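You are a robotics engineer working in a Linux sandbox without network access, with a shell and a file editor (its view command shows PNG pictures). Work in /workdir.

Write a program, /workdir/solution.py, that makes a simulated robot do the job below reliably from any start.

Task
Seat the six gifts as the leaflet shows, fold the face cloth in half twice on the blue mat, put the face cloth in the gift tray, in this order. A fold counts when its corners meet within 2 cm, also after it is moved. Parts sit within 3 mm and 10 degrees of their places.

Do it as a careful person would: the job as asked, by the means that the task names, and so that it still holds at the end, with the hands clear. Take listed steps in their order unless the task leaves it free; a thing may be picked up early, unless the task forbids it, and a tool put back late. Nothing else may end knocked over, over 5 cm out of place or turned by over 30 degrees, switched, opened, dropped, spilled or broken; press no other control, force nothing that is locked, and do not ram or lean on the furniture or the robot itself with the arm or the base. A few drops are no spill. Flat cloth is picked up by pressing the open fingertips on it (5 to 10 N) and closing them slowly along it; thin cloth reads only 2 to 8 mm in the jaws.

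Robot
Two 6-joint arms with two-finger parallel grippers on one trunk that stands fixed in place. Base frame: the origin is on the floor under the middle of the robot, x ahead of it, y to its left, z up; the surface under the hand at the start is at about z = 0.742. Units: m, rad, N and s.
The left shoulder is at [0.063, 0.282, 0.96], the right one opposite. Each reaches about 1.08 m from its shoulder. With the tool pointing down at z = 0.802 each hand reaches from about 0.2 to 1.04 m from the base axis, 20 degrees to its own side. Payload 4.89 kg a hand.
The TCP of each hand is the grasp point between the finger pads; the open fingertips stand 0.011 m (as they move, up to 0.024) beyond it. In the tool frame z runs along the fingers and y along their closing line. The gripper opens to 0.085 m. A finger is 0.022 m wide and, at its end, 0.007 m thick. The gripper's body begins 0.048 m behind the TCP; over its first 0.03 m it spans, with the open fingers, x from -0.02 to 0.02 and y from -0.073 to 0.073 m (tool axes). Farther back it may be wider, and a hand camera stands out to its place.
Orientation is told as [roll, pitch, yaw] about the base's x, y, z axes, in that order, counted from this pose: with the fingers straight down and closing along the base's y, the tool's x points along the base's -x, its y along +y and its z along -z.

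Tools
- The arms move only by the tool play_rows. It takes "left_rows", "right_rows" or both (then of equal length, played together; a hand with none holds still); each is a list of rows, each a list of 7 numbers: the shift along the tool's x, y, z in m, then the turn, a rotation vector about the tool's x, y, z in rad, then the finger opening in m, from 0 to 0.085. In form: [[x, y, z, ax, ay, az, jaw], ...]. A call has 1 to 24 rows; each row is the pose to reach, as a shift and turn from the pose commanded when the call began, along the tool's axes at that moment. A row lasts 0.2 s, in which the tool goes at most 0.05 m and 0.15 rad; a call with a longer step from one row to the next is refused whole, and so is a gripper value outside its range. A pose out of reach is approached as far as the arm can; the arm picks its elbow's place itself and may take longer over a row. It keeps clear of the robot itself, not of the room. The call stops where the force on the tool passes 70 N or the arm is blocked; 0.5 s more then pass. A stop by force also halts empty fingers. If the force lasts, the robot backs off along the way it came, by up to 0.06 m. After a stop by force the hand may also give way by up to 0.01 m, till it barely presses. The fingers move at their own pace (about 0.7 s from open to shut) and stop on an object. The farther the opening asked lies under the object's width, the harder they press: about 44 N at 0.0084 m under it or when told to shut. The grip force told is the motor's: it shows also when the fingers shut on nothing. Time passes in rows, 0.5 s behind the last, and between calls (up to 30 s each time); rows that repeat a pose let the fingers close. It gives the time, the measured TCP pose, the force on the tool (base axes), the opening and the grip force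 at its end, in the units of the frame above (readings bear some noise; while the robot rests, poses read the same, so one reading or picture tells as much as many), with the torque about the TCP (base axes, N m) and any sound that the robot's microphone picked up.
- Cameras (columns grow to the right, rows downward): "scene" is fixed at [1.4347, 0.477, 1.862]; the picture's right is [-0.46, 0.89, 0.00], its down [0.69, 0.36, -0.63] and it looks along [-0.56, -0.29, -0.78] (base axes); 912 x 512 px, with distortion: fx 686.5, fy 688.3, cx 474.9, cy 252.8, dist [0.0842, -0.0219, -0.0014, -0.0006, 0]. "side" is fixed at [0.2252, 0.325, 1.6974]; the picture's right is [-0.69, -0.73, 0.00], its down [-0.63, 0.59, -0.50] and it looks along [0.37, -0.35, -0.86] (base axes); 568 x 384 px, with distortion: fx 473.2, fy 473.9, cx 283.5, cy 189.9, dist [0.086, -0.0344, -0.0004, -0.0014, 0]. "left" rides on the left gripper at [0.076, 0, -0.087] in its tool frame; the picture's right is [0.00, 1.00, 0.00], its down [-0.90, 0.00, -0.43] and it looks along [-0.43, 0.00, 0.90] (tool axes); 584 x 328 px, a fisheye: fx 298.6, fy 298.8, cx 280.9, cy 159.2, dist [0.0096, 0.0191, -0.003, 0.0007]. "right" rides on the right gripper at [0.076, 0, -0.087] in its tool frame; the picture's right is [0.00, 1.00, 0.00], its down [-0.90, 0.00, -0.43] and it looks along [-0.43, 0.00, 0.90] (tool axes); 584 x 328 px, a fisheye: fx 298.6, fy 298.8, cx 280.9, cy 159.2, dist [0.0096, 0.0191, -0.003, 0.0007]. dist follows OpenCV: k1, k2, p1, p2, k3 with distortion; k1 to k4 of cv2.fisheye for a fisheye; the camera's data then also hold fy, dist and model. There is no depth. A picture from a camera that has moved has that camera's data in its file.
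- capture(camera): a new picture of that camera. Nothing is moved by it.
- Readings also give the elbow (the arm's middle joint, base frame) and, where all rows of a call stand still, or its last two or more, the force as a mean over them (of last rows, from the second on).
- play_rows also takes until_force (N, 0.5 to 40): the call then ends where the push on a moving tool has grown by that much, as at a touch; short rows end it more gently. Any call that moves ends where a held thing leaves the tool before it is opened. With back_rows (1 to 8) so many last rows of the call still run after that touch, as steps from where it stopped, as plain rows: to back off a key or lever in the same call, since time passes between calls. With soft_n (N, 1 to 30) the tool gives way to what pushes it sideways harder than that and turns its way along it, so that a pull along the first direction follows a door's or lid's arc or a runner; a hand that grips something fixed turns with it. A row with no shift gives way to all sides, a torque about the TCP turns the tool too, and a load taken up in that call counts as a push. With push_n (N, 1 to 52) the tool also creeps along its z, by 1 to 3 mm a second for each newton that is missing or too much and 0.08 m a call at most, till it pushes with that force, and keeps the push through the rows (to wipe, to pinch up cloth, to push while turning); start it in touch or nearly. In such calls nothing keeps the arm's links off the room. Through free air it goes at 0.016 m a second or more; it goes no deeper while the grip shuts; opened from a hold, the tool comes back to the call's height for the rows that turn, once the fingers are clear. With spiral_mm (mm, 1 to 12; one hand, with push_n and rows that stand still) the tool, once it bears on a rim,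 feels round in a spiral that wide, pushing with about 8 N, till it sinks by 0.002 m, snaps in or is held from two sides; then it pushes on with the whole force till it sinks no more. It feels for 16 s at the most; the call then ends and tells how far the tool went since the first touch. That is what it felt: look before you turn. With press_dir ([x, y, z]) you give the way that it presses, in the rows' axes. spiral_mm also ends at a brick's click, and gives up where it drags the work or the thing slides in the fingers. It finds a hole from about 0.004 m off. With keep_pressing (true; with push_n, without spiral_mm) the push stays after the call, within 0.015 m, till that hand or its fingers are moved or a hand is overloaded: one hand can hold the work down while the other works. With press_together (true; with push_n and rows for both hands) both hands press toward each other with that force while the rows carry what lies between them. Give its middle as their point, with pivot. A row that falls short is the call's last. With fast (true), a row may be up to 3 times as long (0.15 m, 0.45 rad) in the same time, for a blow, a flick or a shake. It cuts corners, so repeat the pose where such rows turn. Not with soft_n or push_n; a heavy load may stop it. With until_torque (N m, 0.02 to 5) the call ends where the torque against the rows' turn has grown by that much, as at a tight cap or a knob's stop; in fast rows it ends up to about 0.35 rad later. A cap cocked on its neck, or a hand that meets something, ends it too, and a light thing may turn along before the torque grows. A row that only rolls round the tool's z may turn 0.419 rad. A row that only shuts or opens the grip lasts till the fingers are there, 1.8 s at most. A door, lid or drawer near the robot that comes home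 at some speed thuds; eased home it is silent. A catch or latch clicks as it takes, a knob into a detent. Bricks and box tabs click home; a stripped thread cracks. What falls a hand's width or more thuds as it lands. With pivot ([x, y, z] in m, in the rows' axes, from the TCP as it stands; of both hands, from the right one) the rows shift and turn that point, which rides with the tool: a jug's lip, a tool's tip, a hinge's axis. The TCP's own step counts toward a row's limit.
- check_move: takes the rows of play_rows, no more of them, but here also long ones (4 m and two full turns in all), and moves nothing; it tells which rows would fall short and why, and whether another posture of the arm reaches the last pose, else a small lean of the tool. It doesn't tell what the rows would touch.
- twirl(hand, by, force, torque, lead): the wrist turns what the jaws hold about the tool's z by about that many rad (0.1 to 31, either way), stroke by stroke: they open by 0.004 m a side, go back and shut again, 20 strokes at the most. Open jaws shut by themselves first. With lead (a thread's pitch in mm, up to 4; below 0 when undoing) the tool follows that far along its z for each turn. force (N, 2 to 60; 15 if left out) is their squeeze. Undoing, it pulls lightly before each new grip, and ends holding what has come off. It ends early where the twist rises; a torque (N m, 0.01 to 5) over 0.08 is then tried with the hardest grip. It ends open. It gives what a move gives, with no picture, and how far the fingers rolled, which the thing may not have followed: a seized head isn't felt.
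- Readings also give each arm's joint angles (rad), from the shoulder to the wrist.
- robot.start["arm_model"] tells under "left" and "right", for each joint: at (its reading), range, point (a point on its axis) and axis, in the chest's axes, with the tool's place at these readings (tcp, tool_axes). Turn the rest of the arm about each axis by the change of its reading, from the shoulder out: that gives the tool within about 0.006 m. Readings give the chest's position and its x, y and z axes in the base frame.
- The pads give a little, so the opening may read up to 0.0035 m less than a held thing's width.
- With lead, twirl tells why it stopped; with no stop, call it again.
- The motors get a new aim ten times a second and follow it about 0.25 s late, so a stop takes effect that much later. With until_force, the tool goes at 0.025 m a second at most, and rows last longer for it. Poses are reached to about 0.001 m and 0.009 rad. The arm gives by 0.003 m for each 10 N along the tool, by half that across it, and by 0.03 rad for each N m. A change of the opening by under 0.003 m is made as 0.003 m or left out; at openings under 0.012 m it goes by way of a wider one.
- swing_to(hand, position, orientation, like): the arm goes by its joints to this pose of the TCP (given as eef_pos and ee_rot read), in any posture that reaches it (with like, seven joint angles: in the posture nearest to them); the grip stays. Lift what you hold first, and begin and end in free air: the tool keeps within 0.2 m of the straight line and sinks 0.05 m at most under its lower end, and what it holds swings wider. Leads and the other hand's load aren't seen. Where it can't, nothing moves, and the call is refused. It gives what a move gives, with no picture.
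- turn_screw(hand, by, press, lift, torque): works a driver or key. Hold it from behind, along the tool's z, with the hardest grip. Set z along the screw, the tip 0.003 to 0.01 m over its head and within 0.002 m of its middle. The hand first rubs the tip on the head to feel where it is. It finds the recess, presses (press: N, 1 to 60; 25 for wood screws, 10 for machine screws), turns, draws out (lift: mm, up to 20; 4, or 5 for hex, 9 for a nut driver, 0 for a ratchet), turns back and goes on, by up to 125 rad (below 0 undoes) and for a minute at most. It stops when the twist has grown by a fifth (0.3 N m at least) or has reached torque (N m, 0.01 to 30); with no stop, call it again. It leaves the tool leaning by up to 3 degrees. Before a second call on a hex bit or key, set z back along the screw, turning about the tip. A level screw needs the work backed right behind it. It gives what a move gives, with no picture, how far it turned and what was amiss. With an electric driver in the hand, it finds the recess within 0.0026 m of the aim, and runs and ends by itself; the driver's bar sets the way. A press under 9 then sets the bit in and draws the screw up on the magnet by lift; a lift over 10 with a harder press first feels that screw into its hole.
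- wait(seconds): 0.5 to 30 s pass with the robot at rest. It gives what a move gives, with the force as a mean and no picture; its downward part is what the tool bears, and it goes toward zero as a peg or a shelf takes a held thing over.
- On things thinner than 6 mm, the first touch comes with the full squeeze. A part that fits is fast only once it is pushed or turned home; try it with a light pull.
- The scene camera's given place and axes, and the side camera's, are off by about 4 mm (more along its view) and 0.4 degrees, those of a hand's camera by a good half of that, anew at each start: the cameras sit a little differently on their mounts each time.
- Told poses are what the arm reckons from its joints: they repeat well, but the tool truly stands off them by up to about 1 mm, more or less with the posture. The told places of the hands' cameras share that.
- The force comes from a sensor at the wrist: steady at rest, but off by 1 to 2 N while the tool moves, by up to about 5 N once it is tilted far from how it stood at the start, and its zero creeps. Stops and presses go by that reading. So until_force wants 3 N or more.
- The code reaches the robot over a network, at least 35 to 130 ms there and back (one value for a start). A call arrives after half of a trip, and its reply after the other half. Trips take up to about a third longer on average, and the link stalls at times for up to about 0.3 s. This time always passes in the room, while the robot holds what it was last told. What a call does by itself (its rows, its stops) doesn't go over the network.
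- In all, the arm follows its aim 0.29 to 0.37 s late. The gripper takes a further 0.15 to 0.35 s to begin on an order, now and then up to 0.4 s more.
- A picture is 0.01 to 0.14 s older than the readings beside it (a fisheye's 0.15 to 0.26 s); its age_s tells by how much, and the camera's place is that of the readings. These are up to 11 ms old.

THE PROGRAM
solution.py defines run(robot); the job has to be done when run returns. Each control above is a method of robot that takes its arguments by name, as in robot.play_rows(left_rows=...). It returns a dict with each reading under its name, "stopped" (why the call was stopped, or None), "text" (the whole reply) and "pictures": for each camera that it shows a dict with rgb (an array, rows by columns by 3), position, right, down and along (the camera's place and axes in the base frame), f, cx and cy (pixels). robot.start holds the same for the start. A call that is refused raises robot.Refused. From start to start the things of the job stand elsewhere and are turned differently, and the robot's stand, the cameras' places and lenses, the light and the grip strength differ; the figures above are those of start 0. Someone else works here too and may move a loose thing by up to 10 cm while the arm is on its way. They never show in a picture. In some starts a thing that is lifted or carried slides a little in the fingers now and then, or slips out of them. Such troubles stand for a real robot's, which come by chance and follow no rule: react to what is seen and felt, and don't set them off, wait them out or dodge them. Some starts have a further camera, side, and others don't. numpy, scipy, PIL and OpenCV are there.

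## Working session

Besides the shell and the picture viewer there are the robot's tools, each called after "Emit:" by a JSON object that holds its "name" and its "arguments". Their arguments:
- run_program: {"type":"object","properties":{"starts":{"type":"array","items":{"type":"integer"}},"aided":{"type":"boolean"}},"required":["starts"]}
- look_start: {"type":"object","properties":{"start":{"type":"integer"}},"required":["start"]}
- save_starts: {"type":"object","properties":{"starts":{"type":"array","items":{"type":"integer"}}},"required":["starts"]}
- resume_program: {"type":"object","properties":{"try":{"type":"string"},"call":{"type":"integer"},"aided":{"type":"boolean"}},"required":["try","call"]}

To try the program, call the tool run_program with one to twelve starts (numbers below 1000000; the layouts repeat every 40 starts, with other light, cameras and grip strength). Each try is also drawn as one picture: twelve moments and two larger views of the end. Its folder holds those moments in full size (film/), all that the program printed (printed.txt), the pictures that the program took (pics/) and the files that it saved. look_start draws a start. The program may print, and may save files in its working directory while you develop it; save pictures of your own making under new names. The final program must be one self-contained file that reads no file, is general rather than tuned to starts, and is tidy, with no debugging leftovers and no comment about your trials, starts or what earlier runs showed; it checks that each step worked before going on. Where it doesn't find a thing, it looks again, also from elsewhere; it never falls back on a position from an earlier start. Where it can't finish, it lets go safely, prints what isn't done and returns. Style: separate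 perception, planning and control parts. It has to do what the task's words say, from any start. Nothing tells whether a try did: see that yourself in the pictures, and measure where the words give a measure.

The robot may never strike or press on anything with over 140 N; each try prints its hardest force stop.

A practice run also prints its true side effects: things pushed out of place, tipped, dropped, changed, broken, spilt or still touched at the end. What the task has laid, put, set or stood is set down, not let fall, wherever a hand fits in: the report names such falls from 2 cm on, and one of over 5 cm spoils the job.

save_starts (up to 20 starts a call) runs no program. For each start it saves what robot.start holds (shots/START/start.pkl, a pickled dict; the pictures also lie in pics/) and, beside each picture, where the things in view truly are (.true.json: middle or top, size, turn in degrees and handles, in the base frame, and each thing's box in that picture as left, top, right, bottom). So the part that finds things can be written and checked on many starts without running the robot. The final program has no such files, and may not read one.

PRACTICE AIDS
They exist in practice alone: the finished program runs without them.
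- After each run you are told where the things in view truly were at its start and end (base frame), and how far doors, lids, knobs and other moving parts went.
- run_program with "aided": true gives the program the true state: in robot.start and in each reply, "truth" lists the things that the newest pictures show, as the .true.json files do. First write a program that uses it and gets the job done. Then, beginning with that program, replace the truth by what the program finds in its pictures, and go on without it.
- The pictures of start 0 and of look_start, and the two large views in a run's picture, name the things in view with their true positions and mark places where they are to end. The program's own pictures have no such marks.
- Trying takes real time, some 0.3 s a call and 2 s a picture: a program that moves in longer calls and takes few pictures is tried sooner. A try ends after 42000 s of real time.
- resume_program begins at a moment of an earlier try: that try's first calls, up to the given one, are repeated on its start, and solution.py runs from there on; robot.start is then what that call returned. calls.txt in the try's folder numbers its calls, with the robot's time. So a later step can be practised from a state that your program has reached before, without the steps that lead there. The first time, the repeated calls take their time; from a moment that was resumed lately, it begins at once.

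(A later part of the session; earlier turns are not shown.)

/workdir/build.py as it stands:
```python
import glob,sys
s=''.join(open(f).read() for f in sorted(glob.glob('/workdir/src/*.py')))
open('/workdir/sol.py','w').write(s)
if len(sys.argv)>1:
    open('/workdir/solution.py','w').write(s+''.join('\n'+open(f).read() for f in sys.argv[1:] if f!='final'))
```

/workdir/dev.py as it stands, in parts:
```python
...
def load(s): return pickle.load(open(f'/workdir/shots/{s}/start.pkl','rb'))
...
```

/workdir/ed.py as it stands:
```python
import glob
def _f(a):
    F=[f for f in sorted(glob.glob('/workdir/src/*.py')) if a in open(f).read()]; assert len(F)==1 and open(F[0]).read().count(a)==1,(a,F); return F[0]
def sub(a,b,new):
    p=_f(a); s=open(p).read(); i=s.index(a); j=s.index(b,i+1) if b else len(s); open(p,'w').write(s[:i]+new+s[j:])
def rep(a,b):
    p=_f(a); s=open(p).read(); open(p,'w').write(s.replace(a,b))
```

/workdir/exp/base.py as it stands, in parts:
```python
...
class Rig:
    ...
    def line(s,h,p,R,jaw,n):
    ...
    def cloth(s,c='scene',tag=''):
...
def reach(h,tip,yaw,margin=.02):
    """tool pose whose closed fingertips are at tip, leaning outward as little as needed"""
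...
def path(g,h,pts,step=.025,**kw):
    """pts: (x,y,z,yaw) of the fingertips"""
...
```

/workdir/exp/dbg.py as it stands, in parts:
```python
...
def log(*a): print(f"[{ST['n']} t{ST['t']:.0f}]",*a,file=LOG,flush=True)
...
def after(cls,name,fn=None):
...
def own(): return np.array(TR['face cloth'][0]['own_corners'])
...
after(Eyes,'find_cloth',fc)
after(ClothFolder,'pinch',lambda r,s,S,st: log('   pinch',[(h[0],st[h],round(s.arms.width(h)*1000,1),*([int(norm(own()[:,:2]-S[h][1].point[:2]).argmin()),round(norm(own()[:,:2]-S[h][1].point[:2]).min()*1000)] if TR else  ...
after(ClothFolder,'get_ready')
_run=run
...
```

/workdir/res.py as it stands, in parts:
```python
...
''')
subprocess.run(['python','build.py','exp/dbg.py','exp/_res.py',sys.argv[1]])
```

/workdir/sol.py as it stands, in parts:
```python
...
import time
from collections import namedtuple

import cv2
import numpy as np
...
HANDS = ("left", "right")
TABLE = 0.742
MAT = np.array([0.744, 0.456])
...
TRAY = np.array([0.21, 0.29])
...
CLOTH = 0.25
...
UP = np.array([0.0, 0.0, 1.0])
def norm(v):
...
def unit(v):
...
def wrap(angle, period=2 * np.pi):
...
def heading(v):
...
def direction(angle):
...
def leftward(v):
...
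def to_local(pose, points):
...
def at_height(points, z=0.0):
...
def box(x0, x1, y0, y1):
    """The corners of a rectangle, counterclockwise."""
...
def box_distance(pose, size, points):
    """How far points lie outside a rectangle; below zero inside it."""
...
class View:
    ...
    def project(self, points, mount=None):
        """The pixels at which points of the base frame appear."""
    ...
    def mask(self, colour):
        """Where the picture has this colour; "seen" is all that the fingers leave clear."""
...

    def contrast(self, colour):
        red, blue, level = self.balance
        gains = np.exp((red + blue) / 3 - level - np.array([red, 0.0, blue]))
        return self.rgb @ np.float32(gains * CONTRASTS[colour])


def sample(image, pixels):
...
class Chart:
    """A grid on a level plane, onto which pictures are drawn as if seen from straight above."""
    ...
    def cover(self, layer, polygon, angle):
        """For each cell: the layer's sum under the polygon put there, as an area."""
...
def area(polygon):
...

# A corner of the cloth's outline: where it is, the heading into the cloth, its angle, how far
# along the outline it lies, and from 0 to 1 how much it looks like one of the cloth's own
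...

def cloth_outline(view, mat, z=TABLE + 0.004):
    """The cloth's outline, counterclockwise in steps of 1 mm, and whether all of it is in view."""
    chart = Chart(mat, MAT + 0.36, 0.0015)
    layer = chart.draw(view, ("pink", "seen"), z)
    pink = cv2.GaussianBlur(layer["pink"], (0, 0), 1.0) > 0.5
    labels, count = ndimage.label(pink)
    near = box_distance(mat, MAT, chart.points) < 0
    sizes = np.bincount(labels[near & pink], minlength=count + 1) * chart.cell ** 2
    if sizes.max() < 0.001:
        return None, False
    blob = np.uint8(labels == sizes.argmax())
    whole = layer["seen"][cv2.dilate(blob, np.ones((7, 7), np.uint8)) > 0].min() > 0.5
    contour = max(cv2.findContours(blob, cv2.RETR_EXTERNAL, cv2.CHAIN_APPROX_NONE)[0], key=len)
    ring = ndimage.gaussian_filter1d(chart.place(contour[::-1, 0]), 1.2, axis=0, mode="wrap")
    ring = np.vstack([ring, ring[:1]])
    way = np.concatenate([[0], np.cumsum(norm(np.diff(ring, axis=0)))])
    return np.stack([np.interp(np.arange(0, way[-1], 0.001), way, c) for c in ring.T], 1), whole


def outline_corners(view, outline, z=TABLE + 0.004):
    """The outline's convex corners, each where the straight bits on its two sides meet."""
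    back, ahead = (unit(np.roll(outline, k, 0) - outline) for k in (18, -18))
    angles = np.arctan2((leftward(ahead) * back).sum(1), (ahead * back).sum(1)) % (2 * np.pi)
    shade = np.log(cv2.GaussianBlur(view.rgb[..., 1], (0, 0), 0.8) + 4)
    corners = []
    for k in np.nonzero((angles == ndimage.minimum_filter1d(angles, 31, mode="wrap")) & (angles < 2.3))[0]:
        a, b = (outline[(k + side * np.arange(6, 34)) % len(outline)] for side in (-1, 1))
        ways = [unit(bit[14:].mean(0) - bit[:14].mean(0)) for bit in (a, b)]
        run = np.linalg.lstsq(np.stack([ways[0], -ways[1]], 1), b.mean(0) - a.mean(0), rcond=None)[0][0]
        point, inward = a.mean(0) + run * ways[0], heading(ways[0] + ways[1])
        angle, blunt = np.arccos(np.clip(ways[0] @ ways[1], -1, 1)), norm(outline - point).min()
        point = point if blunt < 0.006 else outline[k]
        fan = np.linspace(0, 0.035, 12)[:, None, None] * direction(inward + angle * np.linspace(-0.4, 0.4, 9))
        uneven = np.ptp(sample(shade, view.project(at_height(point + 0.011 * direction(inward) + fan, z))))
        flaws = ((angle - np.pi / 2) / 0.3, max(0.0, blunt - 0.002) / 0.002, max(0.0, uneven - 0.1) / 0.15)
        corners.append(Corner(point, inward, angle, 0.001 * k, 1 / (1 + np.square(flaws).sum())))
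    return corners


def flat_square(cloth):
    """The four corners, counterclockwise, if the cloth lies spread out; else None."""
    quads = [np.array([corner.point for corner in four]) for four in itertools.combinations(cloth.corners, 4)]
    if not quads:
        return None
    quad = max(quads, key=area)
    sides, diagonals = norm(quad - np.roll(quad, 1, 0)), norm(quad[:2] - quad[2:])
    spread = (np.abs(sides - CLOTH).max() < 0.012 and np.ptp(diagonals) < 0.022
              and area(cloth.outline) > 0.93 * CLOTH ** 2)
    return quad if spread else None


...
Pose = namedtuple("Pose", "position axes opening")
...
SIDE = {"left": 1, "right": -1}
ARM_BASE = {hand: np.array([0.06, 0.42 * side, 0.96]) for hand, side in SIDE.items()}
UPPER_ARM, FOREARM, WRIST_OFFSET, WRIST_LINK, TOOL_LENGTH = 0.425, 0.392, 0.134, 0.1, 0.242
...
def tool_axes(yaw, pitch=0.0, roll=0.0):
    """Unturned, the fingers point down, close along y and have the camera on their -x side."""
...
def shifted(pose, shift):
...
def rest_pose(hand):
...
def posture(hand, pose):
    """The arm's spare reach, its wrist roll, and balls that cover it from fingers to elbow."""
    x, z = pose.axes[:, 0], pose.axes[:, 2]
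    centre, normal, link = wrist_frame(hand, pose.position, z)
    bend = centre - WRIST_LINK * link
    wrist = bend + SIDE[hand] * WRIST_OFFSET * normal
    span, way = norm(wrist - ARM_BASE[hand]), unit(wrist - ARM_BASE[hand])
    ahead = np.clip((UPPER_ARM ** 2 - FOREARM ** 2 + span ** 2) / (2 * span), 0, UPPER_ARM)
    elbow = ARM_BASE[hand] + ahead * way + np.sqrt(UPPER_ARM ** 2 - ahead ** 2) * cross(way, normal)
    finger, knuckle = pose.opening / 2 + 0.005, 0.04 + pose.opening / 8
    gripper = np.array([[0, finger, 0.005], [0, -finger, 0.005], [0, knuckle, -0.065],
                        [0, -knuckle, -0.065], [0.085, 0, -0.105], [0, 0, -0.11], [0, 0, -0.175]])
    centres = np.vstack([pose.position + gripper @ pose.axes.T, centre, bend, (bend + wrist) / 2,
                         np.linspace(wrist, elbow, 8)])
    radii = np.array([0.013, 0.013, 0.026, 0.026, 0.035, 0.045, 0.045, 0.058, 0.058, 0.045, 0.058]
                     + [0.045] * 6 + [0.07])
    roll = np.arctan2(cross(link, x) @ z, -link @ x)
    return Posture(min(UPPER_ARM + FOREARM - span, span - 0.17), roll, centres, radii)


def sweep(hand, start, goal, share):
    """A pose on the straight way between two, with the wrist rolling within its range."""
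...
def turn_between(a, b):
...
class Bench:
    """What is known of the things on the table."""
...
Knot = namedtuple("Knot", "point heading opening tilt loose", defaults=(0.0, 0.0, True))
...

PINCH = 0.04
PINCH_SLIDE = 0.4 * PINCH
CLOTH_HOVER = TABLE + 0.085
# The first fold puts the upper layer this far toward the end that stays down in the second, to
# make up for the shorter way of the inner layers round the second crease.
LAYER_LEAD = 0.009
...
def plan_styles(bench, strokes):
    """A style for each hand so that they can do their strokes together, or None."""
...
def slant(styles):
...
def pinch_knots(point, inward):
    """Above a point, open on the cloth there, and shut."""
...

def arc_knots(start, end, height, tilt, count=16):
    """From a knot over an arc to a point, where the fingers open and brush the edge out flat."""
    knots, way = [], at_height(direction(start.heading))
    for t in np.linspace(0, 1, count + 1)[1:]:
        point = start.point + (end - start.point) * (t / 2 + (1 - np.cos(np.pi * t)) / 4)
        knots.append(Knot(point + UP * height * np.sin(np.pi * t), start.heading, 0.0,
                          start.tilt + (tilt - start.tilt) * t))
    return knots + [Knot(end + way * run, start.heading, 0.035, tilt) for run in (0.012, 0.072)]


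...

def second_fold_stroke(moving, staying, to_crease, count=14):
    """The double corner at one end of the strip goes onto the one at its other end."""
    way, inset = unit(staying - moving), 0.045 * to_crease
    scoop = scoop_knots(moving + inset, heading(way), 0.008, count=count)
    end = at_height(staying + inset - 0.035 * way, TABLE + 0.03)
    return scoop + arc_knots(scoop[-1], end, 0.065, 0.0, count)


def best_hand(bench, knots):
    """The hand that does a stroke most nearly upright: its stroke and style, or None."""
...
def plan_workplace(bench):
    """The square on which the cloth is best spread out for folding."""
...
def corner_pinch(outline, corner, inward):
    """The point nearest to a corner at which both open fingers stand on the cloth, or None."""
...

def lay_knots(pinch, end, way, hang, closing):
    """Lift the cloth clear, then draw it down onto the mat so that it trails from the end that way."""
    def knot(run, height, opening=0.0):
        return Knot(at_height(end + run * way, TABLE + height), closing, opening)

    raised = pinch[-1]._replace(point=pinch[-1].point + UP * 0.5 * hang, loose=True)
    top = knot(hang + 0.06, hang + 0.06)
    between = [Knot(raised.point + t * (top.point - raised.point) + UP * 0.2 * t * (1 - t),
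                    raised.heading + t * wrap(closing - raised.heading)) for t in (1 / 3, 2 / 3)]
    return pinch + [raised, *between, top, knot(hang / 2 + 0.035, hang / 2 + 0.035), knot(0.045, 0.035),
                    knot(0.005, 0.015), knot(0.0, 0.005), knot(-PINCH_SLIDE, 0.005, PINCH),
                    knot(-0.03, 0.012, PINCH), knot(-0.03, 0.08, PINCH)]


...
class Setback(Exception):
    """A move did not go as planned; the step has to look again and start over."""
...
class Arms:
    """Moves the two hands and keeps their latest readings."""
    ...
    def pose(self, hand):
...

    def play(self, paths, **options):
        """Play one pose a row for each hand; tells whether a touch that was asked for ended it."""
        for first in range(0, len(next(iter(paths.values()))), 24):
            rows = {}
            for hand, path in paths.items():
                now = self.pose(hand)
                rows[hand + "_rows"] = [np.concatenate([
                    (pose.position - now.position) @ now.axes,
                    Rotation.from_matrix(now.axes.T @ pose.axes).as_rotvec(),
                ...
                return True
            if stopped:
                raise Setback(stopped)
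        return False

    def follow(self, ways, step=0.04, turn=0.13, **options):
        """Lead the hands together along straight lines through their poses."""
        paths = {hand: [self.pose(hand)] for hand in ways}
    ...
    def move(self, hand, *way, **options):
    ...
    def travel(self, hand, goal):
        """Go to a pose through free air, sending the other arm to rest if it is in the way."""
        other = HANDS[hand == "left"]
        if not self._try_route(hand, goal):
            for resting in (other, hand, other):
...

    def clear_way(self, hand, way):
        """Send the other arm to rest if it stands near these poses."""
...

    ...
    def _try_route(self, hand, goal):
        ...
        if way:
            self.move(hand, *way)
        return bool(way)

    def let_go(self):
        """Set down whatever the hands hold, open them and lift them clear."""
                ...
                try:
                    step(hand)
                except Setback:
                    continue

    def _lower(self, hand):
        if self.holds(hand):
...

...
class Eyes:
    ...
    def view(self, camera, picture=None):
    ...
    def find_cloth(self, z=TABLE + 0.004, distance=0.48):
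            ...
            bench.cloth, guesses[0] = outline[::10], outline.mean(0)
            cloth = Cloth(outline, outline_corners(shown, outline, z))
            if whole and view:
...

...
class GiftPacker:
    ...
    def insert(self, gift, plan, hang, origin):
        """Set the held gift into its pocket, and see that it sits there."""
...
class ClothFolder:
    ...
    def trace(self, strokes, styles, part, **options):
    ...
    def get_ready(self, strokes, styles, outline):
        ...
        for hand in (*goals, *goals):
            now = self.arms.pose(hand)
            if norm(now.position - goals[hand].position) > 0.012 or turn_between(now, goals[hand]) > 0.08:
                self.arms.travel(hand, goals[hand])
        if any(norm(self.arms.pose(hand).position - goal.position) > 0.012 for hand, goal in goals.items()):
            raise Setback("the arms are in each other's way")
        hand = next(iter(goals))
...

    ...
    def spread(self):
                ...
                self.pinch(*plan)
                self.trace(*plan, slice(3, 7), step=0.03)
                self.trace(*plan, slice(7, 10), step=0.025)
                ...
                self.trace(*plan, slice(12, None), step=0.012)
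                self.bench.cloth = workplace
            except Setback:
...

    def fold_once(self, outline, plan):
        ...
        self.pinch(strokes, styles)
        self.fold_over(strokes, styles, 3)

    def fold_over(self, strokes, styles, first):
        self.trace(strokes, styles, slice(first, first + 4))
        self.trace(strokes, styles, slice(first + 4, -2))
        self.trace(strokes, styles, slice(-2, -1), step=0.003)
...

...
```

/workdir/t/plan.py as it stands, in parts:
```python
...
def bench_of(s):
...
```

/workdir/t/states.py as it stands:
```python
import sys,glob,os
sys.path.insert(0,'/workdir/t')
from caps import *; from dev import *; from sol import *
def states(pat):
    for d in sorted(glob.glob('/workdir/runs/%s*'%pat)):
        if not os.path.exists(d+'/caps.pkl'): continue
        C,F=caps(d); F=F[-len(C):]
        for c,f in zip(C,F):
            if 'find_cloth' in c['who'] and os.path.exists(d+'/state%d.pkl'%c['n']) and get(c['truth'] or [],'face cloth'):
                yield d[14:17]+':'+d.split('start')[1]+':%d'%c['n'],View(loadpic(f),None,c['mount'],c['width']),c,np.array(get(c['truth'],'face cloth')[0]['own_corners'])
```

```bash
cd /workdir
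cat > /tmp/e.py <<'EOF'
import sys; sys.path.insert(0,'/workdir')
from ed import *
rep('''                         np.linspace(wrist, elbow, 8)])''','''                         np.linspace(wrist, elbow, 8),
                         np.linspace(elbow, ARM_BASE[hand], 6) - SIDE[hand] * WRIST_OFFSET * normal])''')
rep('+ [0.045] * 6 + [0.07])','+ [0.045] * 6 + [0.07, 0.075] + [0.06] * 5)')
rep('cover it from fingers to elbow','cover it from fingers to shoulder')
rep('''            if stopped:
                raise Setback(stopped)
        return False
''','''            if stopped:
                raise Setback(stopped)
        if "out of reach" in self.readings["text"] and not all(self.is_at(h, p[-1]) for h, p in paths.items()):
            raise Setback("a hand fell short")
        return False
''')
rep('''    def play(self, paths''','''    def is_at(self, hand, goal):
        now = self.pose(hand)
        return norm(now.position - goal.position) < 0.012 and turn_between(now, goal) < 0.08

    def play(self, paths''')
sub('        if not self._try_route(hand, goal):','    def clear_way','''        if self._try_route(hand, goal):
            return
        for resting in (other, hand, other):
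            if self._try_route(resting, rest_pose(resting)) and self._try_route(hand, goal):
                return
        raise Setback(f"the {hand} arm has no free way")

''')
sub('        if way:\n            self.move(hand, *way)','    def let_go','''        if way:
            with suppress(Setback):
                self.move(hand, *way)
        return self.is_at(hand, goal)

''')
sub('''                try:
                    step(hand)''','    def _lower','''                with suppress(Setback):
                    step(hand)

''')
rep('from collections import namedtuple\n','from collections import namedtuple\nfrom contextlib import suppress\n')
sub('# A corner of the cloth\'s outline: where','def cloth_outline','''# A corner: where it is, the heading of its bisector, and from 0 to 1 how much it looks like one
# of the cloth's own lying flat on top.
Corner = namedtuple("Corner", "point inward likeness")
# The cloth's outline, the outline's convex corners, and the right angles that show on top.
Cloth = namedtuple("Cloth", "outline tips corners")


''')
sub('def outline_corners','    if not quads:','''def outline_tips(outline):
    """The outline's convex corners, each where the straight bits on its two sides meet."""
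    back, ahead = (unit(np.roll(outline, k, 0) - outline) for k in (18, -18))
    angles = np.arctan2((leftward(ahead) * back).sum(1), (ahead * back).sum(1)) % (2 * np.pi)
    found = []
    for k in np.nonzero((angles == ndimage.minimum_filter1d(angles, 31, mode="wrap")) & (angles < 2.3))[0]:
        a, b = (outline[(k + side * np.arange(6, 34)) % len(outline)] for side in (-1, 1))
        ways = [unit(bit[14:].mean(0) - bit[:14].mean(0)) for bit in (a, b)]
        run = np.linalg.lstsq(np.stack([ways[0], -ways[1]], 1), b.mean(0) - a.mean(0), rcond=None)[0][0]
        point = a.mean(0) + run * ways[0]
        found.append(Corner(point if norm(outline - point).min() < 0.006 else outline[k],
                            heading(ways[0] + ways[1]), 0.0))
    return found


def top_corners(view, outline, z):
    """Right angles between two straight hems, each of which is brighter than what lies under it."""
    low, high = outline.min(0), outline.max(0)
    chart = Chart((*(low + high) / 2, 0.0), high - low + 0.03, 0.0015)
    pixels = view.project(at_height(chart.points, z))
    shade = cv2.GaussianBlur(sample(view.shade(), pixels), (0, 0), 0.7)
    pink, cells = sample(view.mask("pink"), pixels), chart.cells(chart.points)
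    rough = np.maximum(np.tanh(ndimage.gaussian_gradient_magnitude(shade, 1.1) / 0.024) ** 2, 1 - pink)
    ray, inside = box(0.006, 0.055, -0.0008, 0.0008), box(0.008, 0.035, 0.008, 0.035)
    angles, leaving, arriving, smooth = np.radians(np.arange(0, 360, 5)), [], [], []
    for angle in angles:
        inward = leftward(direction(angle))
        under, hem, deep = (sample(shade, cells + k * inward) for k in (-2, 2, 7))
        step = np.maximum(np.tanh((hem - under) / 0.05), 1 - sample(pink, cells - 2 * inward))
        ramp = (deep - hem) / np.clip(np.abs(hem - under) / 2, 0.03, 0.1)
        edge = np.float32(step * sample(pink, cells + 3 * inward) / (1 + ramp ** 2))
        leaving.append(chart.cover(edge, ray, angle) / area(ray))
        arriving.append(chart.cover(edge, ray, angle + np.pi) / area(ray))
        smooth.append(1 - 0.7 * chart.cover(np.float32(rough), inside, angle) / area(inside))
    second = np.max([np.roll(arriving, 18 + k, 0) * (1 - 0.02 * k * k) for k in range(-3, 4)], 0)
    scores = np.sqrt(np.abs(np.array(leaving) * second)) * smooth
    best = scores.max(0)
    peaks = (best == ndimage.maximum_filter(best, 21)) & (best > 0.68)
    return [Corner(point, angle + np.pi / 4, np.interp(score, (0.6, 0.95), (0, 1))) for point, angle, score
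            in zip(chart.points[peaks], angles[scores.argmax(0)[peaks]], best[peaks])]


def flat_square(cloth):
    """The four corners, counterclockwise, if the cloth lies spread out; else None."""
    quads = [np.array([tip.point for tip in four]) for four in itertools.combinations(cloth.tips, 4)]
''')
rep('''    def contrast(self, colour):''','''    def shade(self):
        return np.log(self.rgb @ np.float32([0.25, 0.6, 0.15]) + 4)

    def contrast(self, colour):''')
rep('Cloth(outline, outline_corners(shown, outline, z))','Cloth(outline, outline_tips(outline), top_corners(shown, outline, z + 0.004))')
rep('PINCH = 0.04\n','PINCH = 0.05\n')
rep('PINCH_SLIDE = 0.4 * PINCH\n','''PINCH_SLIDE = 0.4 * PINCH
# A pinch at a corner stands this far from the hem that it folds up, and from the hem beside it.
PINCH_DEPTH, PINCH_INSET = 0.006 + PINCH / 2, 0.014
''')
sub('def arc_knots','def second_fold_stroke','''def brush_knots(last):
    """The fingers open and brush the pinched hem, which lies folded back, out flat."""
    way = at_height(direction(last.heading))
    return [last._replace(point=last.point + run * way, opening=0.035) for run in (0.012, 0.08)]


def arc_knots(start, end, height, tilt, count=16):
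    """From a knot over an arc to a point, where the hem is brushed out."""
    knots = []
    for t in np.linspace(0, 1, count + 1)[1:]:
        point = start.point + (end - start.point) * (t / 2 + (1 - np.cos(np.pi * t)) / 4)
        knots.append(Knot(point + UP * height * np.sin(np.pi * t), start.heading, 0.0,
                          start.tilt + (tilt - start.tilt) * t))
    return knots + brush_knots(knots[-1])


def first_fold_strokes(square, hands, toward, count=16):
    """Corners 0 and 3 of the square go onto 1 and 2; toward is 1 to lead to 3's side, else -1."""
    strokes, across = {}, unit(square[2] - square[1])
    for hand, held, met, side in zip(hands, square[[0, 3]], square[[1, 2]], (1, -1)):
        way, inset = unit(met - held), PINCH_INSET * side * across
        pinch = pinch_knots(held + inset + PINCH_DEPTH * way, heading(way))
        end = at_height(met + inset - 0.064 * way + toward * LAYER_LEAD * across, TABLE + 0.016)
        strokes[hand] = pinch + arc_knots(pinch[-1], end, 0.065, 0.0, count)
    return strokes


''')
sub('def lay_knots',None,'''def lay_knots(pinch, end, way, hang):
    """Lift the cloth clear, then draw it down onto the mat, going that way, to the end."""
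    def knot(run, height):
        return Knot(at_height(end - run * way, TABLE + height), heading(way))

    raised = pinch[-1]._replace(point=pinch[-1].point + UP * 0.5 * hang, loose=True)
    top = knot(hang + 0.04, hang + 0.05)
    between = [Knot(raised.point + t * (top.point - raised.point) + UP * 0.2 * t * (1 - t),
                    raised.heading + t * wrap(top.heading - raised.heading)) for t in (1 / 3, 2 / 3)]
    down = [knot(0.7 * hang + 0.035, 0.7 * hang), knot(0.05, 0.03), knot(0.0, 0.011)]
    return pinch + [raised, *between, top] + down + brush_knots(down[-1])


def drag_lines(bench, centre, length):
    """Ends and ways for laying the cloth by one point, so that its tail lies free and in reach."""
    def room(point):
        return min(-box_distance(bench.mat, MAT, point), box_distance(bench.tray, TRAY, point) + 0.02)

    lines = []
    for way, back in itertools.product(direction(bench.mat[2] + np.arange(12) * np.pi / 6), (0.08, 0.14)):
        tail = centre - back * way
        end = tail + length * way
        stretch = max(norm(tail + 0.05 * way - ARM_BASE[hand][:2]) for hand in HANDS)
        if room(tail) > 0.06 and room(end + 0.05 * way) > 0.03:
            lines.append((min(room(tail), 0.12) - max(stretch, 0.8), end, way))
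    return lines


def plan_drag(bench, pinches, centre):
    """Strokes and styles for one hand to lay the cloth out by the first pinch that it can do."""
    lines = drag_lines(bench, centre, 0.29)
    for point, inward in pinches:
        pinch = pinch_knots(point, inward)
        if not best_hand(bench, pinch):
            continue
        for _, end, way in sorted(lines, key=lambda line: -line[0] - 0.02 * line[2] @ direction(inward)):
            plan = best_hand(bench, lay_knots(pinch, end, way, 0.29))
            if plan:
                return plan
    return None


def hem_pinch(corner, side):
    """The point and heading of a pinch that folds up the hem on one side of a corner."""
    hem, inward = corner.inward + side * np.pi / 4, corner.inward - side * np.pi / 4
    return corner.point + PINCH_INSET * direction(hem) + PINCH_DEPTH * direction(inward), inward


def plan_spread(bench, pinches, square):
    """Strokes and styles for both hands to lay the cloth on the square by the ends of a hem."""
    plans = []
    for k, hands, order in itertools.product(range(4), (HANDS, HANDS[::-1]), (1, -1)):
        ends, way = square[[k, k - 1]][::order], unit(square[k] - square[k - 3])
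        twist = max(abs(wrap(inward - heading(way))) for _, inward in pinches)
        strokes = {hand: lay_knots(pinch_knots(*pinch), end + PINCH_INSET * unit(partner - end) - 0.06 * way,
                                   way, 0.2)
                   for hand, pinch, end, partner in zip(hands, pinches, ends, ends[::-1])}
        sides = [np.sign(leftward(b[0] - a[0]) @ direction(a[1])) for a, b in (pinches, pinches[::-1])]
        if (sides[0] - sides[1]) * (leftward(ends[1] - ends[0]) @ way) >= 0 and twist < 2.9:
            styles = plan_styles(bench, strokes)
            plans += [(slant(styles) + 0.1 * twist, strokes, styles)] if styles else []
    return min(plans, key=lambda plan: plan[0])[1:] if plans else None


def hem_between(a, b):
    """How likely two corners are the ends of one hem, from 0 to 1, and the pinches for that hem."""
    runs, guesses = np.linspace(0, CLOTH + 0.005, 40)[:, None], []
    for sides in itertools.product((1, -1), repeat=2):
        one, other = (c.point + runs * direction(c.inward + side * np.pi / 4) for c, side in zip((a, b), sides))
        guesses.append((norm(one - other[::-1]).min(), sides))
    gap, sides = min(guesses)
    fits = 0.12 < norm(a.point - b.point) < CLOTH + 0.02
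    return (fits * np.sqrt(a.likeness * b.likeness) * np.interp(gap, (0.01, 0.08), (1, 0.6)),
            [hem_pinch(corner, side) for corner, side in zip((a, b), sides)])


def single_pinches(cloth, chance):
    """Pinches for one hand: at the cloth's own corners, at what sticks out, or where it is nearest."""
    outline, middle = cloth.outline, cloth.outline.mean(0)
    if area(outline) > 0.33 * CLOTH ** 2:
        for corner in sorted(cloth.corners, key=lambda c: chance() - c.likeness):
            yield from (hem_pinch(corner, side) for side in (1, -1) if corner.likeness > 0.5)
    nearest = outline[norm(outline).argmin()]
    ends = sorted(cloth.tips, key=lambda tip: chance() + norm(tip.point) - 4 * norm(tip.point - middle))
    for tip, turn in itertools.product(ends + [Corner(nearest, heading(middle - nearest), 0.0)],
                                       (0.0, 0.8, -0.8, 1.6)):
        point = corner_pinch(outline, tip, tip.inward + turn)
        if point is not None:
            yield point, tip.inward + turn


def plan_unfolding(bench, cloth, square, chance):
    """The next move toward a flat cloth; chance varies the choice so that no failure repeats."""
    corners = cloth.corners if area(cloth.outline) > 0.33 * CLOTH ** 2 else []
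    hems = sorted((hem_between(*pair) for pair in itertools.combinations(corners, 2)), key=lambda h: -h[0])
    plans = [(score + chance(), plan_spread(bench, pinches, square)) for score, pinches in hems[:4] if score > 0.45]
    plans = [(score - 0.3 * slant(plan[1]), plan) for score, plan in plans if plan]
    if plans:
        return max(plans, key=lambda p: p[0])[1]
    return plan_drag(bench, single_pinches(cloth, chance), square.mean(0))


''')
sub('''            now = self.arms.pose(hand)
            if norm(now.position - goals[hand]''','''            raise Setback("the arms are in each''','''            if not self.arms.is_at(hand, goals[hand]):
                self.arms.travel(hand, goals[hand])
        if not all(self.arms.is_at(*goal) for goal in goals.items()):
''')
sub('                self.trace(*plan, slice(3, 7), step=0.03)','                self.bench.cloth = workplace','''                self.lay_over(*plan, 3)
''')
rep('        self.fold_over(strokes, styles, 3)','        self.lay_over(strokes, styles, 3)')
rep('def fold_over(','def lay_over(')
rep('slice(first, first + 4))','slice(first, first + 4), step=0.03)')
rep('slice(first + 4, -2))','slice(first + 4, -2), step=0.03)')
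s=open('exp/dbg.py').read()
s=s.replace("c.own)","c.likeness)").replace("after(ClothFolder,'get_ready')","""after(ClothFolder,'get_ready',lambda r,s,S,st,o: TR and log('   aim',[(h[0],int(norm(own()[:,:2]-S[h][1].point[:2]).argmin()),round(norm(own()[:,:2]-S[h][1].point[:2]).min()*1000),round(np.degrees(S[h][1].heading)),round(np.degrees(S[h][-1].heading))) for h in S]))""").replace(",*([int(norm(own()[:,:2]-S[h][1].point[:2]).argmin()),round(norm(own()[:,:2]-S[h][1].point[:2]).min()*1000)] if TR else [])) for",") for")
open('exp/dbg.py','w').write(s)
EOF
python /tmp/e.py && python build.py && cat > t/pairs.py <<'EOF'
from states import *
WP={}
for name,v,c,K in states(sys.argv[1]):
    o=cloth_outline(v,c['mat'])[0]; C=Cloth(o,outline_tips(o),top_corners(v,o,TABLE+.008))
    R=sorted([(hem_between(a,b)[0],a,b) for a,b in itertools.combinations(C.corners,2)],key=lambda r:-r[0])[:3]
    nm=lambda p:'%d:%d'%(norm(K[:,:2]-p[:2]).argmin(),norm(K[:,:2]-p[:2]).min()*1000)
    b=Bench(); b.mat,b.tray=c['mat'],c['tray']; b.leaflet_sides=(-1,) if to_local(b.mat,b.tray)[0]<0 else (1,); s=name.split(':')[1]
    if s not in WP: WP[s]=plan_workplace(b)
    t0=time.time(); p=plan_unfolding(b,C,WP[s],lambda:0)
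    print(name,' | '.join('%.2f %s %s'%(s,nm(a.point),nm(b.point)) for s,a,b in R if s>.45),'=>',p and [(h[0],p[1][h][1],nm(k[1].point),round(np.degrees(k[-1].heading))) for h,k in p[0].items()],'%.1f'%(time.time()-t0))
EOF
python t/pairs.py '02[356]'
```

```text
023:71:116  => [('l', 0.0, '2:36', 42)] 0.0
023:71:127 0.95 3:0 2:2 | 0.91 3:0 0:2 | 0.78 2:2 3:105 => [('r', 0.0, '3:33', 162), ('l', 0.0, '1:10', 162)] 2.0
023:71:141 0.90 3:3 2:1 | 0.73 2:1 3:108 | 0.57 2:89 3:3 => [('r', 0.15, '3:35', -18), ('l', -0.45, '2:35', -18)] 2.1
023:71:155 0.71 2:12 3:8 | 0.49 2:64 3:8 => [('r', 0.0, '2:44', 162), ('l', -0.15, '1:1', 162)] 0.9
023:71:169  => [('l', 0.0, '0:35', 42)] 0.0
023:71:184  => [('l', 0.0, '3:35', 42)] 0.0Traceback (most recent call last):
  File "/workdir/t/pairs.py", line 8, in <module>
    if s not in WP: WP[s]=plan_workplace(b)
                          ~~~~~~~~~~~~~~^^^
  File "/workdir/sol.py", line 1067, in plan_workplace
    raise Unfinished("there is no room within reach to fold the face cloth")
sol.Unfinished: there is no room within reach to fold the face cloth
```

```bash
cd /workdir && cat > exp/_r.py <<'EOF'
def _run(robot):
    b=Bench(); arms=Arms(robot,b); rg=np.random.default_rng(int(robot.start['left_eef_pos'][0]*1e4)); out=[]
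    for i in range(14):
        c=np.array([rg.uniform(.5,.85),rg.uniform(-.3,.1),0]); z=1.0
        P={}
        for h in HANDS:
            for _ in range(50):
                P[h]=Pose(np.array([c[0]+rg.uniform(-.1,.1),c[1],1.08]),tool_axes(rg.uniform(-3,3),rg.choice([0,0,.3,-.3])),.05)
                if abs(posture(h,P[h]).roll)<2.6 and posture(h,P[h]).slack>0: break
        try:
            arms.follow({h:[Pose(np.array([.5,.42*SIDE[h],1.08]),P[h].axes,.05)] for h in HANDS},step=.048,turn=.145)
            arms.follow({h:[P[h]] for h in HANDS},step=.04)
        except Setback as e: pass
        A,B=(posture(h,arms.pose(h)) for h in HANDS); D=norm(A.centres[:,None]-B.centres)-A.radii[:,None]-B.radii
        log('other arm' in arms.readings['text'],'%.3f'%D.min(),[int(k) for k in np.unravel_index(D.argmin(),D.shape)])
        out.append(('other arm' in arms.readings['text'],[tuple(arms.pose(h)) for h in HANDS]))
        with suppress(Setback): arms.follow({h:[Pose(np.array([.5,.42*SIDE[h],1.08]),arms.pose(h).axes,.05)] for h in HANDS},step=.048)
    pickle.dump(out,open('gap.pkl','wb'))
EOF
python build.py exp/dbg.py exp/_r.py
```

```text
(no output)
```

Emit:
{"name": "run_program", "arguments": {"starts": [5,23,41], "aided": true}}

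```text
start 5: the program crashed; ended at 61 s after 17 calls; force stops 0; side effects: none; picture: runs/029_start5/film.png
truly, at the start (base frame, m): gift tray middle [0.514, 0.178, 0.759], turned -134.0 degrees; face cream jar middle [0.713, 0.279, 0.76], turned -140.0 degrees; serum bottle middle [0.833, 0.326, 0.754], turned -102.0 degrees; eye cream pot middle [0.854, 0.236, 0.756], turned -70.0 degrees; lip balm pot middle [0.791, 0.274, 0.756], turned -45.0 degrees; guest soap middle [0.611, 0.446, 0.754], turned 62.0 degrees; guest soap middle [0.658, 0.362, 0.754], turned 133.0 degrees; face cloth middle [0.836, 0.536, 0.768], its own corners [[0.885, 0.593, 0.745], [0.808, 0.5, 0.745], [0.754, 0.445, 0.745], [0.901, 0.528, 0.773]], 23% lying open; blue mat top [0.689, 0.334, 0.742], turned -141.0 degrees; gift tray top [0.552, 0.141, 0.746], turned -134.0 degrees; gift leaflet middle [0.805, -0.011, 0.873], turned -142.0 degrees
truly, at the end (base frame, m): gift tray middle [0.514, 0.178, 0.759], turned -134.0 degrees; face cream jar middle [0.713, 0.279, 0.76], turned -140.0 degrees; serum bottle middle [0.833, 0.326, 0.754], turned -102.0 degrees; eye cream pot middle [0.854, 0.236, 0.756], turned -70.0 degrees; lip balm pot middle [0.791, 0.274, 0.756], turned -45.0 degrees; guest soap middle [0.611, 0.446, 0.754], turned 62.0 degrees; guest soap middle [0.658, 0.362, 0.754], turned 133.0 degrees; face cloth middle [0.836, 0.536, 0.768], its own corners [[0.885, 0.593, 0.745], [0.808, 0.5, 0.745], [0.754, 0.445, 0.745], [0.901, 0.528, 0.773]], 23% lying open; blue mat top [0.689, 0.334, 0.742], turned -141.0 degrees; gift tray top [0.552, 0.141, 0.746], turned -134.0 degrees; gift leaflet middle [0.805, -0.011, 0.873], turned -142.0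 degrees
Traceback (most recent call last):
  File "solution.py", line 1770, in g
    try: r=o(*a,**k)
           ~^^^^^^^^
  File "solution.py", line 1256, in play
    raise Setback("a hand fell short")
<run_path>.Setback: a hand fell short

During handling of the above exception, another exception occurred:

Traceback (most recent call last):
  File "solution.py", line 1799, in run
    try: _run(Spy(robot))
         ~~~~^^^^^^^^^^^^
  File "solution.py", line 1813, in _run
    arms.follow({h:[P[h]] for h in HANDS},step=.04)
    ~~~~~~~~~~~^^^^^^^^^^^^^^^^^^^^^^^^^^^^^^^^^^^^
  File "solution.py", line 1272, in follow
    return self.play({hand: path[1:] + path[-1:] for hand, path in paths.items()}, **options)
           ~~~~~~~~~^^^^^^^^^^^^^^^^^^^^^^^^^^^^^^^^^^^^^^^^^^^^^^^^^^^^^^^^^^^^^^^^^^^^^^^^^
  File "solution.py", line 1772, in g
    A=ST['arms']; getattr(e,'logged',0) or log(name,'!!',str(e)[:70],*([[(A.width(h),A.readings[h+'_grip_force']) for h in HANDS]] if 'fingers' in str(e) else [a[2].position,A.pose(a[1]).position,turn_between(a[2],A.pose(a[1])),A.readings[a[1]+'_joint angles'],posture(a[1],a[2])[:2]] if 'short' in str(e) else [])); e.logged=1; raise
                                                                                                                                                                ~^^^
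IndexError: tuple index out of range

start 23: the program crashed; ended at 7 s after 2 calls; force stops 0; side effects: none; picture: runs/029_start23/film.png
truly, at the start (base frame, m): gift tray middle [0.363, -0.057, 0.759], turned 178.0 degrees; face cream jar middle [0.619, -0.235, 0.76], turned 145.0 degrees; serum bottle middle [0.65, 0.059, 0.754], turned 150.0 degrees; eye cream pot middle [0.517, -0.075, 0.756], turned -99.0 degrees; lip balm pot middle [0.558, 0.084, 0.756], turned 130.0 degrees; guest soap middle [0.544, -0.159, 0.754], turned 21.0 degrees; guest soap middle [0.458, 0.138, 0.754], turned 76.0 degrees; face cloth middle [0.831, -0.016, 0.768], its own corners [[0.903, 0.014, 0.745], [0.793, -0.038, 0.747], [0.721, -0.065, 0.745], [0.887, -0.053, 0.774]], 25% lying open; blue mat top [0.615, -0.066, 0.742], turned -179.0 degrees; gift tray top [0.361, -0.11, 0.746], turned 178.0 degrees; gift leaflet middle [0.497, -0.417, 0.873], turned -179.0 degrees; boxed perfume middle [0.778, -0.653, 0.925], turned 98.0 degrees
truly, at the end (base frame, m): gift tray middle [0.363, -0.057, 0.759], turned 178.0 degrees; face cream jar middle [0.619, -0.235, 0.76], turned 145.0 degrees; serum bottle middle [0.65, 0.059, 0.754], turned 150.0 degrees; eye cream pot middle [0.517, -0.075, 0.756], turned -99.0 degrees; lip balm pot middle [0.558, 0.084, 0.756], turned 130.0 degrees; guest soap middle [0.544, -0.159, 0.754], turned 21.0 degrees; guest soap middle [0.458, 0.138, 0.754], turned 76.0 degrees; face cloth middle [0.831, -0.016, 0.768], its own corners [[0.903, 0.014, 0.745], [0.793, -0.038, 0.747], [0.721, -0.065, 0.745], [0.887, -0.053, 0.774]], 25% lying open; blue mat top [0.615, -0.066, 0.742], turned -179.0 degrees; gift tray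 top [0.361, -0.11, 0.746], turned 178.0 degrees
Traceback (most recent call last):
  File "solution.py", line 1770, in g
    try: r=o(*a,**k)
           ~^^^^^^^^
  File "solution.py", line 1256, in play
    raise Setback("a hand fell short")
<run_path>.Setback: a hand fell short

During handling of the above exception, another exception occurred:

Traceback (most recent call last):
  File "solution.py", line 1799, in run
    try: _run(Spy(robot))
         ~~~~^^^^^^^^^^^^
  File "solution.py", line 1813, in _run
    arms.follow({h:[P[h]] for h in HANDS},step=.04)
    ~~~~~~~~~~~^^^^^^^^^^^^^^^^^^^^^^^^^^^^^^^^^^^^
  File "solution.py", line 1272, in follow
    return self.play({hand: path[1:] + path[-1:] for hand, path in paths.items()}, **options)
           ~~~~~~~~~^^^^^^^^^^^^^^^^^^^^^^^^^^^^^^^^^^^^^^^^^^^^^^^^^^^^^^^^^^^^^^^^^^^^^^^^^
  File "solution.py", line 1772, in g
    A=ST['arms']; getattr(e,'logged',0) or log(name,'!!',str(e)[:70],*([[(A.width(h),A.readings[h+'_grip_force']) for h in HANDS]] if 'fingers' in str(e) else [a[2].position,A.pose(a[1]).position,turn_between(a[2],A.pose(a[1])),A.readings[a[1]+'_joint angles'],posture(a[1],a[2])[:2]] if 'short' in str(e) else [])); e.logged=1; raise
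                                                                                                                                                                ~^^^
IndexError: tuple index out of range

start 41: the program crashed; ended at 28 s after 7 calls; force stops 1, the hardest at 90 N; side effects: none; picture: runs/029_start41/film.png
truly, at the start (base frame, m): gift tray middle [0.368, 0.004, 0.759], turned -171.0 degrees; face cream jar middle [0.558, -0.081, 0.76], turned 60.0 degrees; serum bottle middle [0.708, 0.085, 0.754], turned 97.0 degrees; eye cream pot middle [0.593, 0.104, 0.756], turned -176.0 degrees; lip balm pot middle [0.745, -0.14, 0.756], turned -174.0 degrees; guest soap middle [0.607, 0.002, 0.754], turned 160.0 degrees; guest soap middle [0.516, 0.036, 0.754], turned 63.0 degrees; face cloth middle [0.885, 0.034, 0.765], its own corners [[0.942, 0.079, 0.745], [0.849, -0.002, 0.748], [0.792, -0.042, 0.745], [0.95, 0.006, 0.762]], 24% lying open; blue mat top [0.619, 0.003, 0.742], turned -173.0 degrees; gift tray top [0.376, -0.048, 0.746], turned -171.0 degrees; gift leaflet middle [0.573, -0.351, 0.873], turned -173.0 degrees; boxed perfume middle [0.846, -0.563, 0.925], turned 104.0 degrees; boxed perfume middle [0.919, -0.553, 0.925], turned 101.0 degrees
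truly, at the end (base frame, m): gift tray middle [0.368, 0.004, 0.759], turned -171.0 degrees; face cream jar middle [0.558, -0.081, 0.76], turned 60.0 degrees; serum bottle middle [0.708, 0.085, 0.754], turned 97.0 degrees; eye cream pot middle [0.593, 0.104, 0.756], turned -176.0 degrees; lip balm pot middle [0.745, -0.14, 0.756], turned -174.0 degrees; guest soap middle [0.607, 0.002, 0.754], turned 160.0 degrees; guest soap middle [0.516, 0.036, 0.754], turned 63.0 degrees; face cloth middle [0.885, 0.034, 0.765], its own corners [[0.942, 0.079, 0.745], [0.849, -0.002, 0.748], [0.792, -0.042, 0.745], [0.95, 0.006, 0.762]], 24% lying open; blue mat top [0.619, 0.003, 0.742], turned -173.0 degrees; gift tray top [0.376, -0.048, 0.746], turned -171.0 degrees; gift leaflet middle [0.573, -0.351, 0.873], turned -173.0 degrees; address label middle [1.145, -0.009, 0.815], turned -173.0 degrees
Traceback (most recent call last):
  File "solution.py", line 1770, in g
    try: r=o(*a,**k)
           ~^^^^^^^^
  File "solution.py", line 1256, in play
    raise Setback("a hand fell short")
<run_path>.Setback: a hand fell short

During handling of the above exception, another exception occurred:

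Traceback (most recent call last):
  File "solution.py", line 1799, in run
    try: _run(Spy(robot))
         ~~~~^^^^^^^^^^^^
  File "solution.py", line 1813, in _run
    arms.follow({h:[P[h]] for h in HANDS},step=.04)
    ~~~~~~~~~~~^^^^^^^^^^^^^^^^^^^^^^^^^^^^^^^^^^^^
  File "solution.py", line 1272, in follow
    return self.play({hand: path[1:] + path[-1:] for hand, path in paths.items()}, **options)
           ~~~~~~~~~^^^^^^^^^^^^^^^^^^^^^^^^^^^^^^^^^^^^^^^^^^^^^^^^^^^^^^^^^^^^^^^^^^^^^^^^^
  File "solution.py", line 1772, in g
    A=ST['arms']; getattr(e,'logged',0) or log(name,'!!',str(e)[:70],*([[(A.width(h),A.readings[h+'_grip_force']) for h in HANDS]] if 'fingers' in str(e) else [a[2].position,A.pose(a[1]).position,turn_between(a[2],A.pose(a[1])),A.readings[a[1]+'_joint angles'],posture(a[1],a[2])[:2]] if 'short' in str(e) else [])); e.logged=1; raise
                                                                                                                                                                ~^^^
IndexError: tuple index out of range
```

```bash
cd /workdir && cat runs/029*/log.txt | cut -d' ' -f3- | sort | tr '\n' ';'
```

```text
False -0.028 [4, 5];STOP stopped in row 12 (left hand): the arm was blocked (arm near the other arm); the commanded pose is now the measured one;STOP stopped in row 13 (left hand): the arm was blocked (arm near the other arm); the commanded pose is now the measured one;STOP stopped in row 19 (left hand): the force on the tool passed its limit at 90 N (the readings are from after the stop) (hand on the other arm); the commanded pose is now the measured one;True -0.017 [4, 5];True -0.024 [4, 4];True 0.047 [7, 7];True 0.057 [7, 8];play !! a move was refused: row 1 steps farther than a row can; nothing moved;play !! stopped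 in row 12 (left hand): the arm was blocked (arm near the other;play !! stopped in row 13 (left hand): the arm was blocked (arm near the other;play !! stopped in row 19 (left hand): the force on the tool passed its limit ;real 17;real 33;real 4;
```

```bash
cd /workdir && python - <<'EOF'
s=open('exp/dbg.py').read()
a=s.index("[a[2].position,A.pose(a[1])"); b=s.index(" if 'short' in str(e)")
s=s[:a]+"[l[:5]+l[l.find('('):] for l in A.readings['text'].split('\\n') if 'out of reach' in l]"+s[b:]
open('exp/dbg.py','w').write(s)
EOF
cat > exp/_r.py <<'EOF'
import re
def _run(robot):
    b=Bench(); arms=Arms(robot,b); rg=np.random.default_rng(1); out=[]
    arms.follow({h:[rest_pose(h)] for h in HANDS})
    for i in range(250):
        c=np.array([rg.uniform(.5,.9),rg.uniform(-.3,.1),0]); z=rg.choice([.77,.77,.85,1.0]); P={}; W={}
        for h in HANDS:
            for _ in range(50):
                P[h]=Pose(np.array([c[0]+rg.uniform(-.1,.1),c[1]+.02*SIDE[h],z]),tool_axes(rg.uniform(-3,3),rg.choice([0,0,.3,-.3])),.05)
                if abs(posture(h,P[h]).roll)<2.6 and posture(h,P[h]).slack>0: break
            s=shifted(P[h],[0,.21*SIDE[h],0]); W[h]=sweep(h,arms.pose(h),s,np.linspace(0,1,4)[1:])+sweep(h,s,P[h],np.linspace(0,1,22)[1:])
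        R={h+'_rows':[[*((p.position-arms.pose(h).position)@arms.pose(h).axes),*Rotation.from_matrix(arms.pose(h).axes.T@p.axes).as_rotvec(),.05] for p in W[h]] for h in HANDS}
        try: t=robot.check_move(**R)['text']
        except robot.Refused as e: log(e); continue
        out.append((t,{h:[tuple(p) for p in W[h]] for h in HANDS}))
    pickle.dump(out,open('gap.pkl','wb'))
EOF
python build.py exp/dbg.py exp/_r.py
```

```text
(no output)
```

Emit:
{"name": "run_program", "arguments": {"starts": [23], "aided": true}}

```text
start 23: the program ran to its end; ended at 15 s after 251 calls; force stops 0; side effects: none; picture: runs/030_start23/film.png
truly, at the start (base frame, m): gift tray middle [0.363, -0.057, 0.759], turned 178.0 degrees; face cream jar middle [0.619, -0.235, 0.76], turned 145.0 degrees; serum bottle middle [0.65, 0.059, 0.754], turned 150.0 degrees; eye cream pot middle [0.517, -0.075, 0.756], turned -99.0 degrees; lip balm pot middle [0.558, 0.084, 0.756], turned 130.0 degrees; guest soap middle [0.544, -0.159, 0.754], turned 21.0 degrees; guest soap middle [0.458, 0.138, 0.754], turned 76.0 degrees; face cloth middle [0.831, -0.016, 0.768], its own corners [[0.903, 0.014, 0.745], [0.793, -0.038, 0.747], [0.721, -0.065, 0.745], [0.887, -0.053, 0.774]], 25% lying open; blue mat top [0.615, -0.066, 0.742], turned -179.0 degrees; gift tray top [0.361, -0.11, 0.746], turned 178.0 degrees; gift leaflet middle [0.497, -0.417, 0.873], turned -179.0 degrees; boxed perfume middle [0.778, -0.653, 0.925], turned 98.0 degrees
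truly, at the end (base frame, m): gift tray middle [0.363, -0.057, 0.759], turned 178.0 degrees; face cream jar middle [0.619, -0.235, 0.76], turned 145.0 degrees; serum bottle middle [0.65, 0.059, 0.754], turned 150.0 degrees; eye cream pot middle [0.517, -0.075, 0.756], turned -99.0 degrees; lip balm pot middle [0.558, 0.084, 0.756], turned 130.0 degrees; guest soap middle [0.544, -0.159, 0.754], turned 21.0 degrees; guest soap middle [0.458, 0.138, 0.754], turned 76.0 degrees; face cloth middle [0.831, -0.016, 0.768], its own corners [[0.903, 0.014, 0.745], [0.793, -0.038, 0.747], [0.721, -0.065, 0.745], [0.887, -0.053, 0.774]], 25% lying open; blue mat top [0.615, -0.066, 0.742], turned -179.0 degrees; gift tray top [0.361, -0.11, 0.746], turned 178.0 degrees; gift leaflet middle [0.497, -0.417, 0.873], turned -179.0 degrees
```

```bash
cd /workdir && cat > t/gap.py <<'EOF'
import sys,pickle,re,collections; sys.path.insert(0,'/workdir')
from sol import *
O=pickle.load(open('/workdir/runs/030_start23/gap.pkl','rb')); G=collections.defaultdict(list); print(len(O),O[0][0][:300])
for t,W in O:
    m=[int(k) for k in re.findall(r'row (\d+): the arm would meet the other arm',t)]; a=[int(k) for k in re.findall(r'row (\d+):',t)]
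    if not m or min(m)<5 or min(a)<min(m): continue
    A,B=(posture(h,Pose(*W[h][min(m)-1])) for h in HANDS); D=norm(A.centres[:,None]-B.centres)-A.radii[:,None]-B.radii
    G[tuple(sorted(int(k) for k in np.unravel_index(D.argmin(),D.shape)))].append(int(D.min()*1000))
for k in sorted(G): print(k,sorted(G[k]))
EOF
python t/gap.py
```

```text
250 every row is in reach
(2, 2) [-38]
(2, 3) [-42, -31]
(2, 4) [-45, -43]
(3, 4) [-43]
(4, 4) [-63, -58]
(4, 5) [-73, -69, -68, -53, -52, -49, -47, -40, -36]
(7, 7) [-46, -45, -44, -43, -43, -43, -43, -42, -41, -40, -40, -39, -38, -38, -38, -37, -37, -37, -35, -35, -35, -34, -33, -33, -33, -31, -31, -31, -30]
(7, 8) [-54, -45, -44, -42, -41, -40, -40, -38, -37, -37, -37, -36, -35, -35, -34, -32, -27, -25]
```

```bash
cd /workdir && cat > /tmp/a.py <<'EOF'
import sys,pickle,re,collections; sys.path.insert(0,'/workdir/t')
from plan import *
A=posture('left',Pose(np.array([0.5559,-0.253,0.8873]),tool_axes(-.168),.085)); B=posture('right',Pose(np.array([0.887,-0.3779,0.8709]),tool_axes(.666,.199),.06))
D=norm(A.centres[:,None]-B.centres)-A.radii[:,None]-B.radii; print(D.min(),np.unravel_index(D.argmin(),D.shape),B.centres[17:19])
O=pickle.load(open('/workdir/runs/030_start23/gap.pkl','rb'))
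print(collections.Counter(re.sub(r'[\d\.\-]+,? ?','',t)[:90] for t,W in O).most_common(6))
m=[]
for t,W in O:
    a=[int(k) for k in re.findall(r'row (\d+):',t)]+[25]
    for k in range(3,min(a)-1):
        A,B=(posture(h,Pose(*W[h][k])) for h in HANDS); D=norm(A.centres[:,None]-B.centres)-A.radii[:,None]-B.radii; m.append(min(D[18:].min(),D[:,18:].min()))
print(np.sort(m)[:10])
st=pickle.load(open('runs/023_start83/state118.pkl','rb')); print(st['mat'],st['tray'],st['leaf'],bench_of(3).mat)
EOF
python /tmp/a.py
```

```text
0.005680216013423542 (np.int64(7), np.int64(18)) [[ 0.4282 -0.4467  1.1706]
 [ 0.4379 -0.313   1.1706]]
[('every row is in reach', 177), ('left hand would fall short: row (row : the arm would meet the other arm; short by m and ra', 62), ('left hand would fall short: row (row : joint at its end (is at the shoulder); short by m a', 9), ('right hand would fall short: row (row : the arm would meet the other arm; short by m and r', 2)]
[0.0699 0.0702 0.0769 0.0776 0.0845 0.0855 0.0925 0.0939 0.1009 0.1026]
[ 0.69 -0.09  2.91] [ 0.4472 -0.0516  2.9106] (1,) [ 0.69   -0.09   -0.2269]
```

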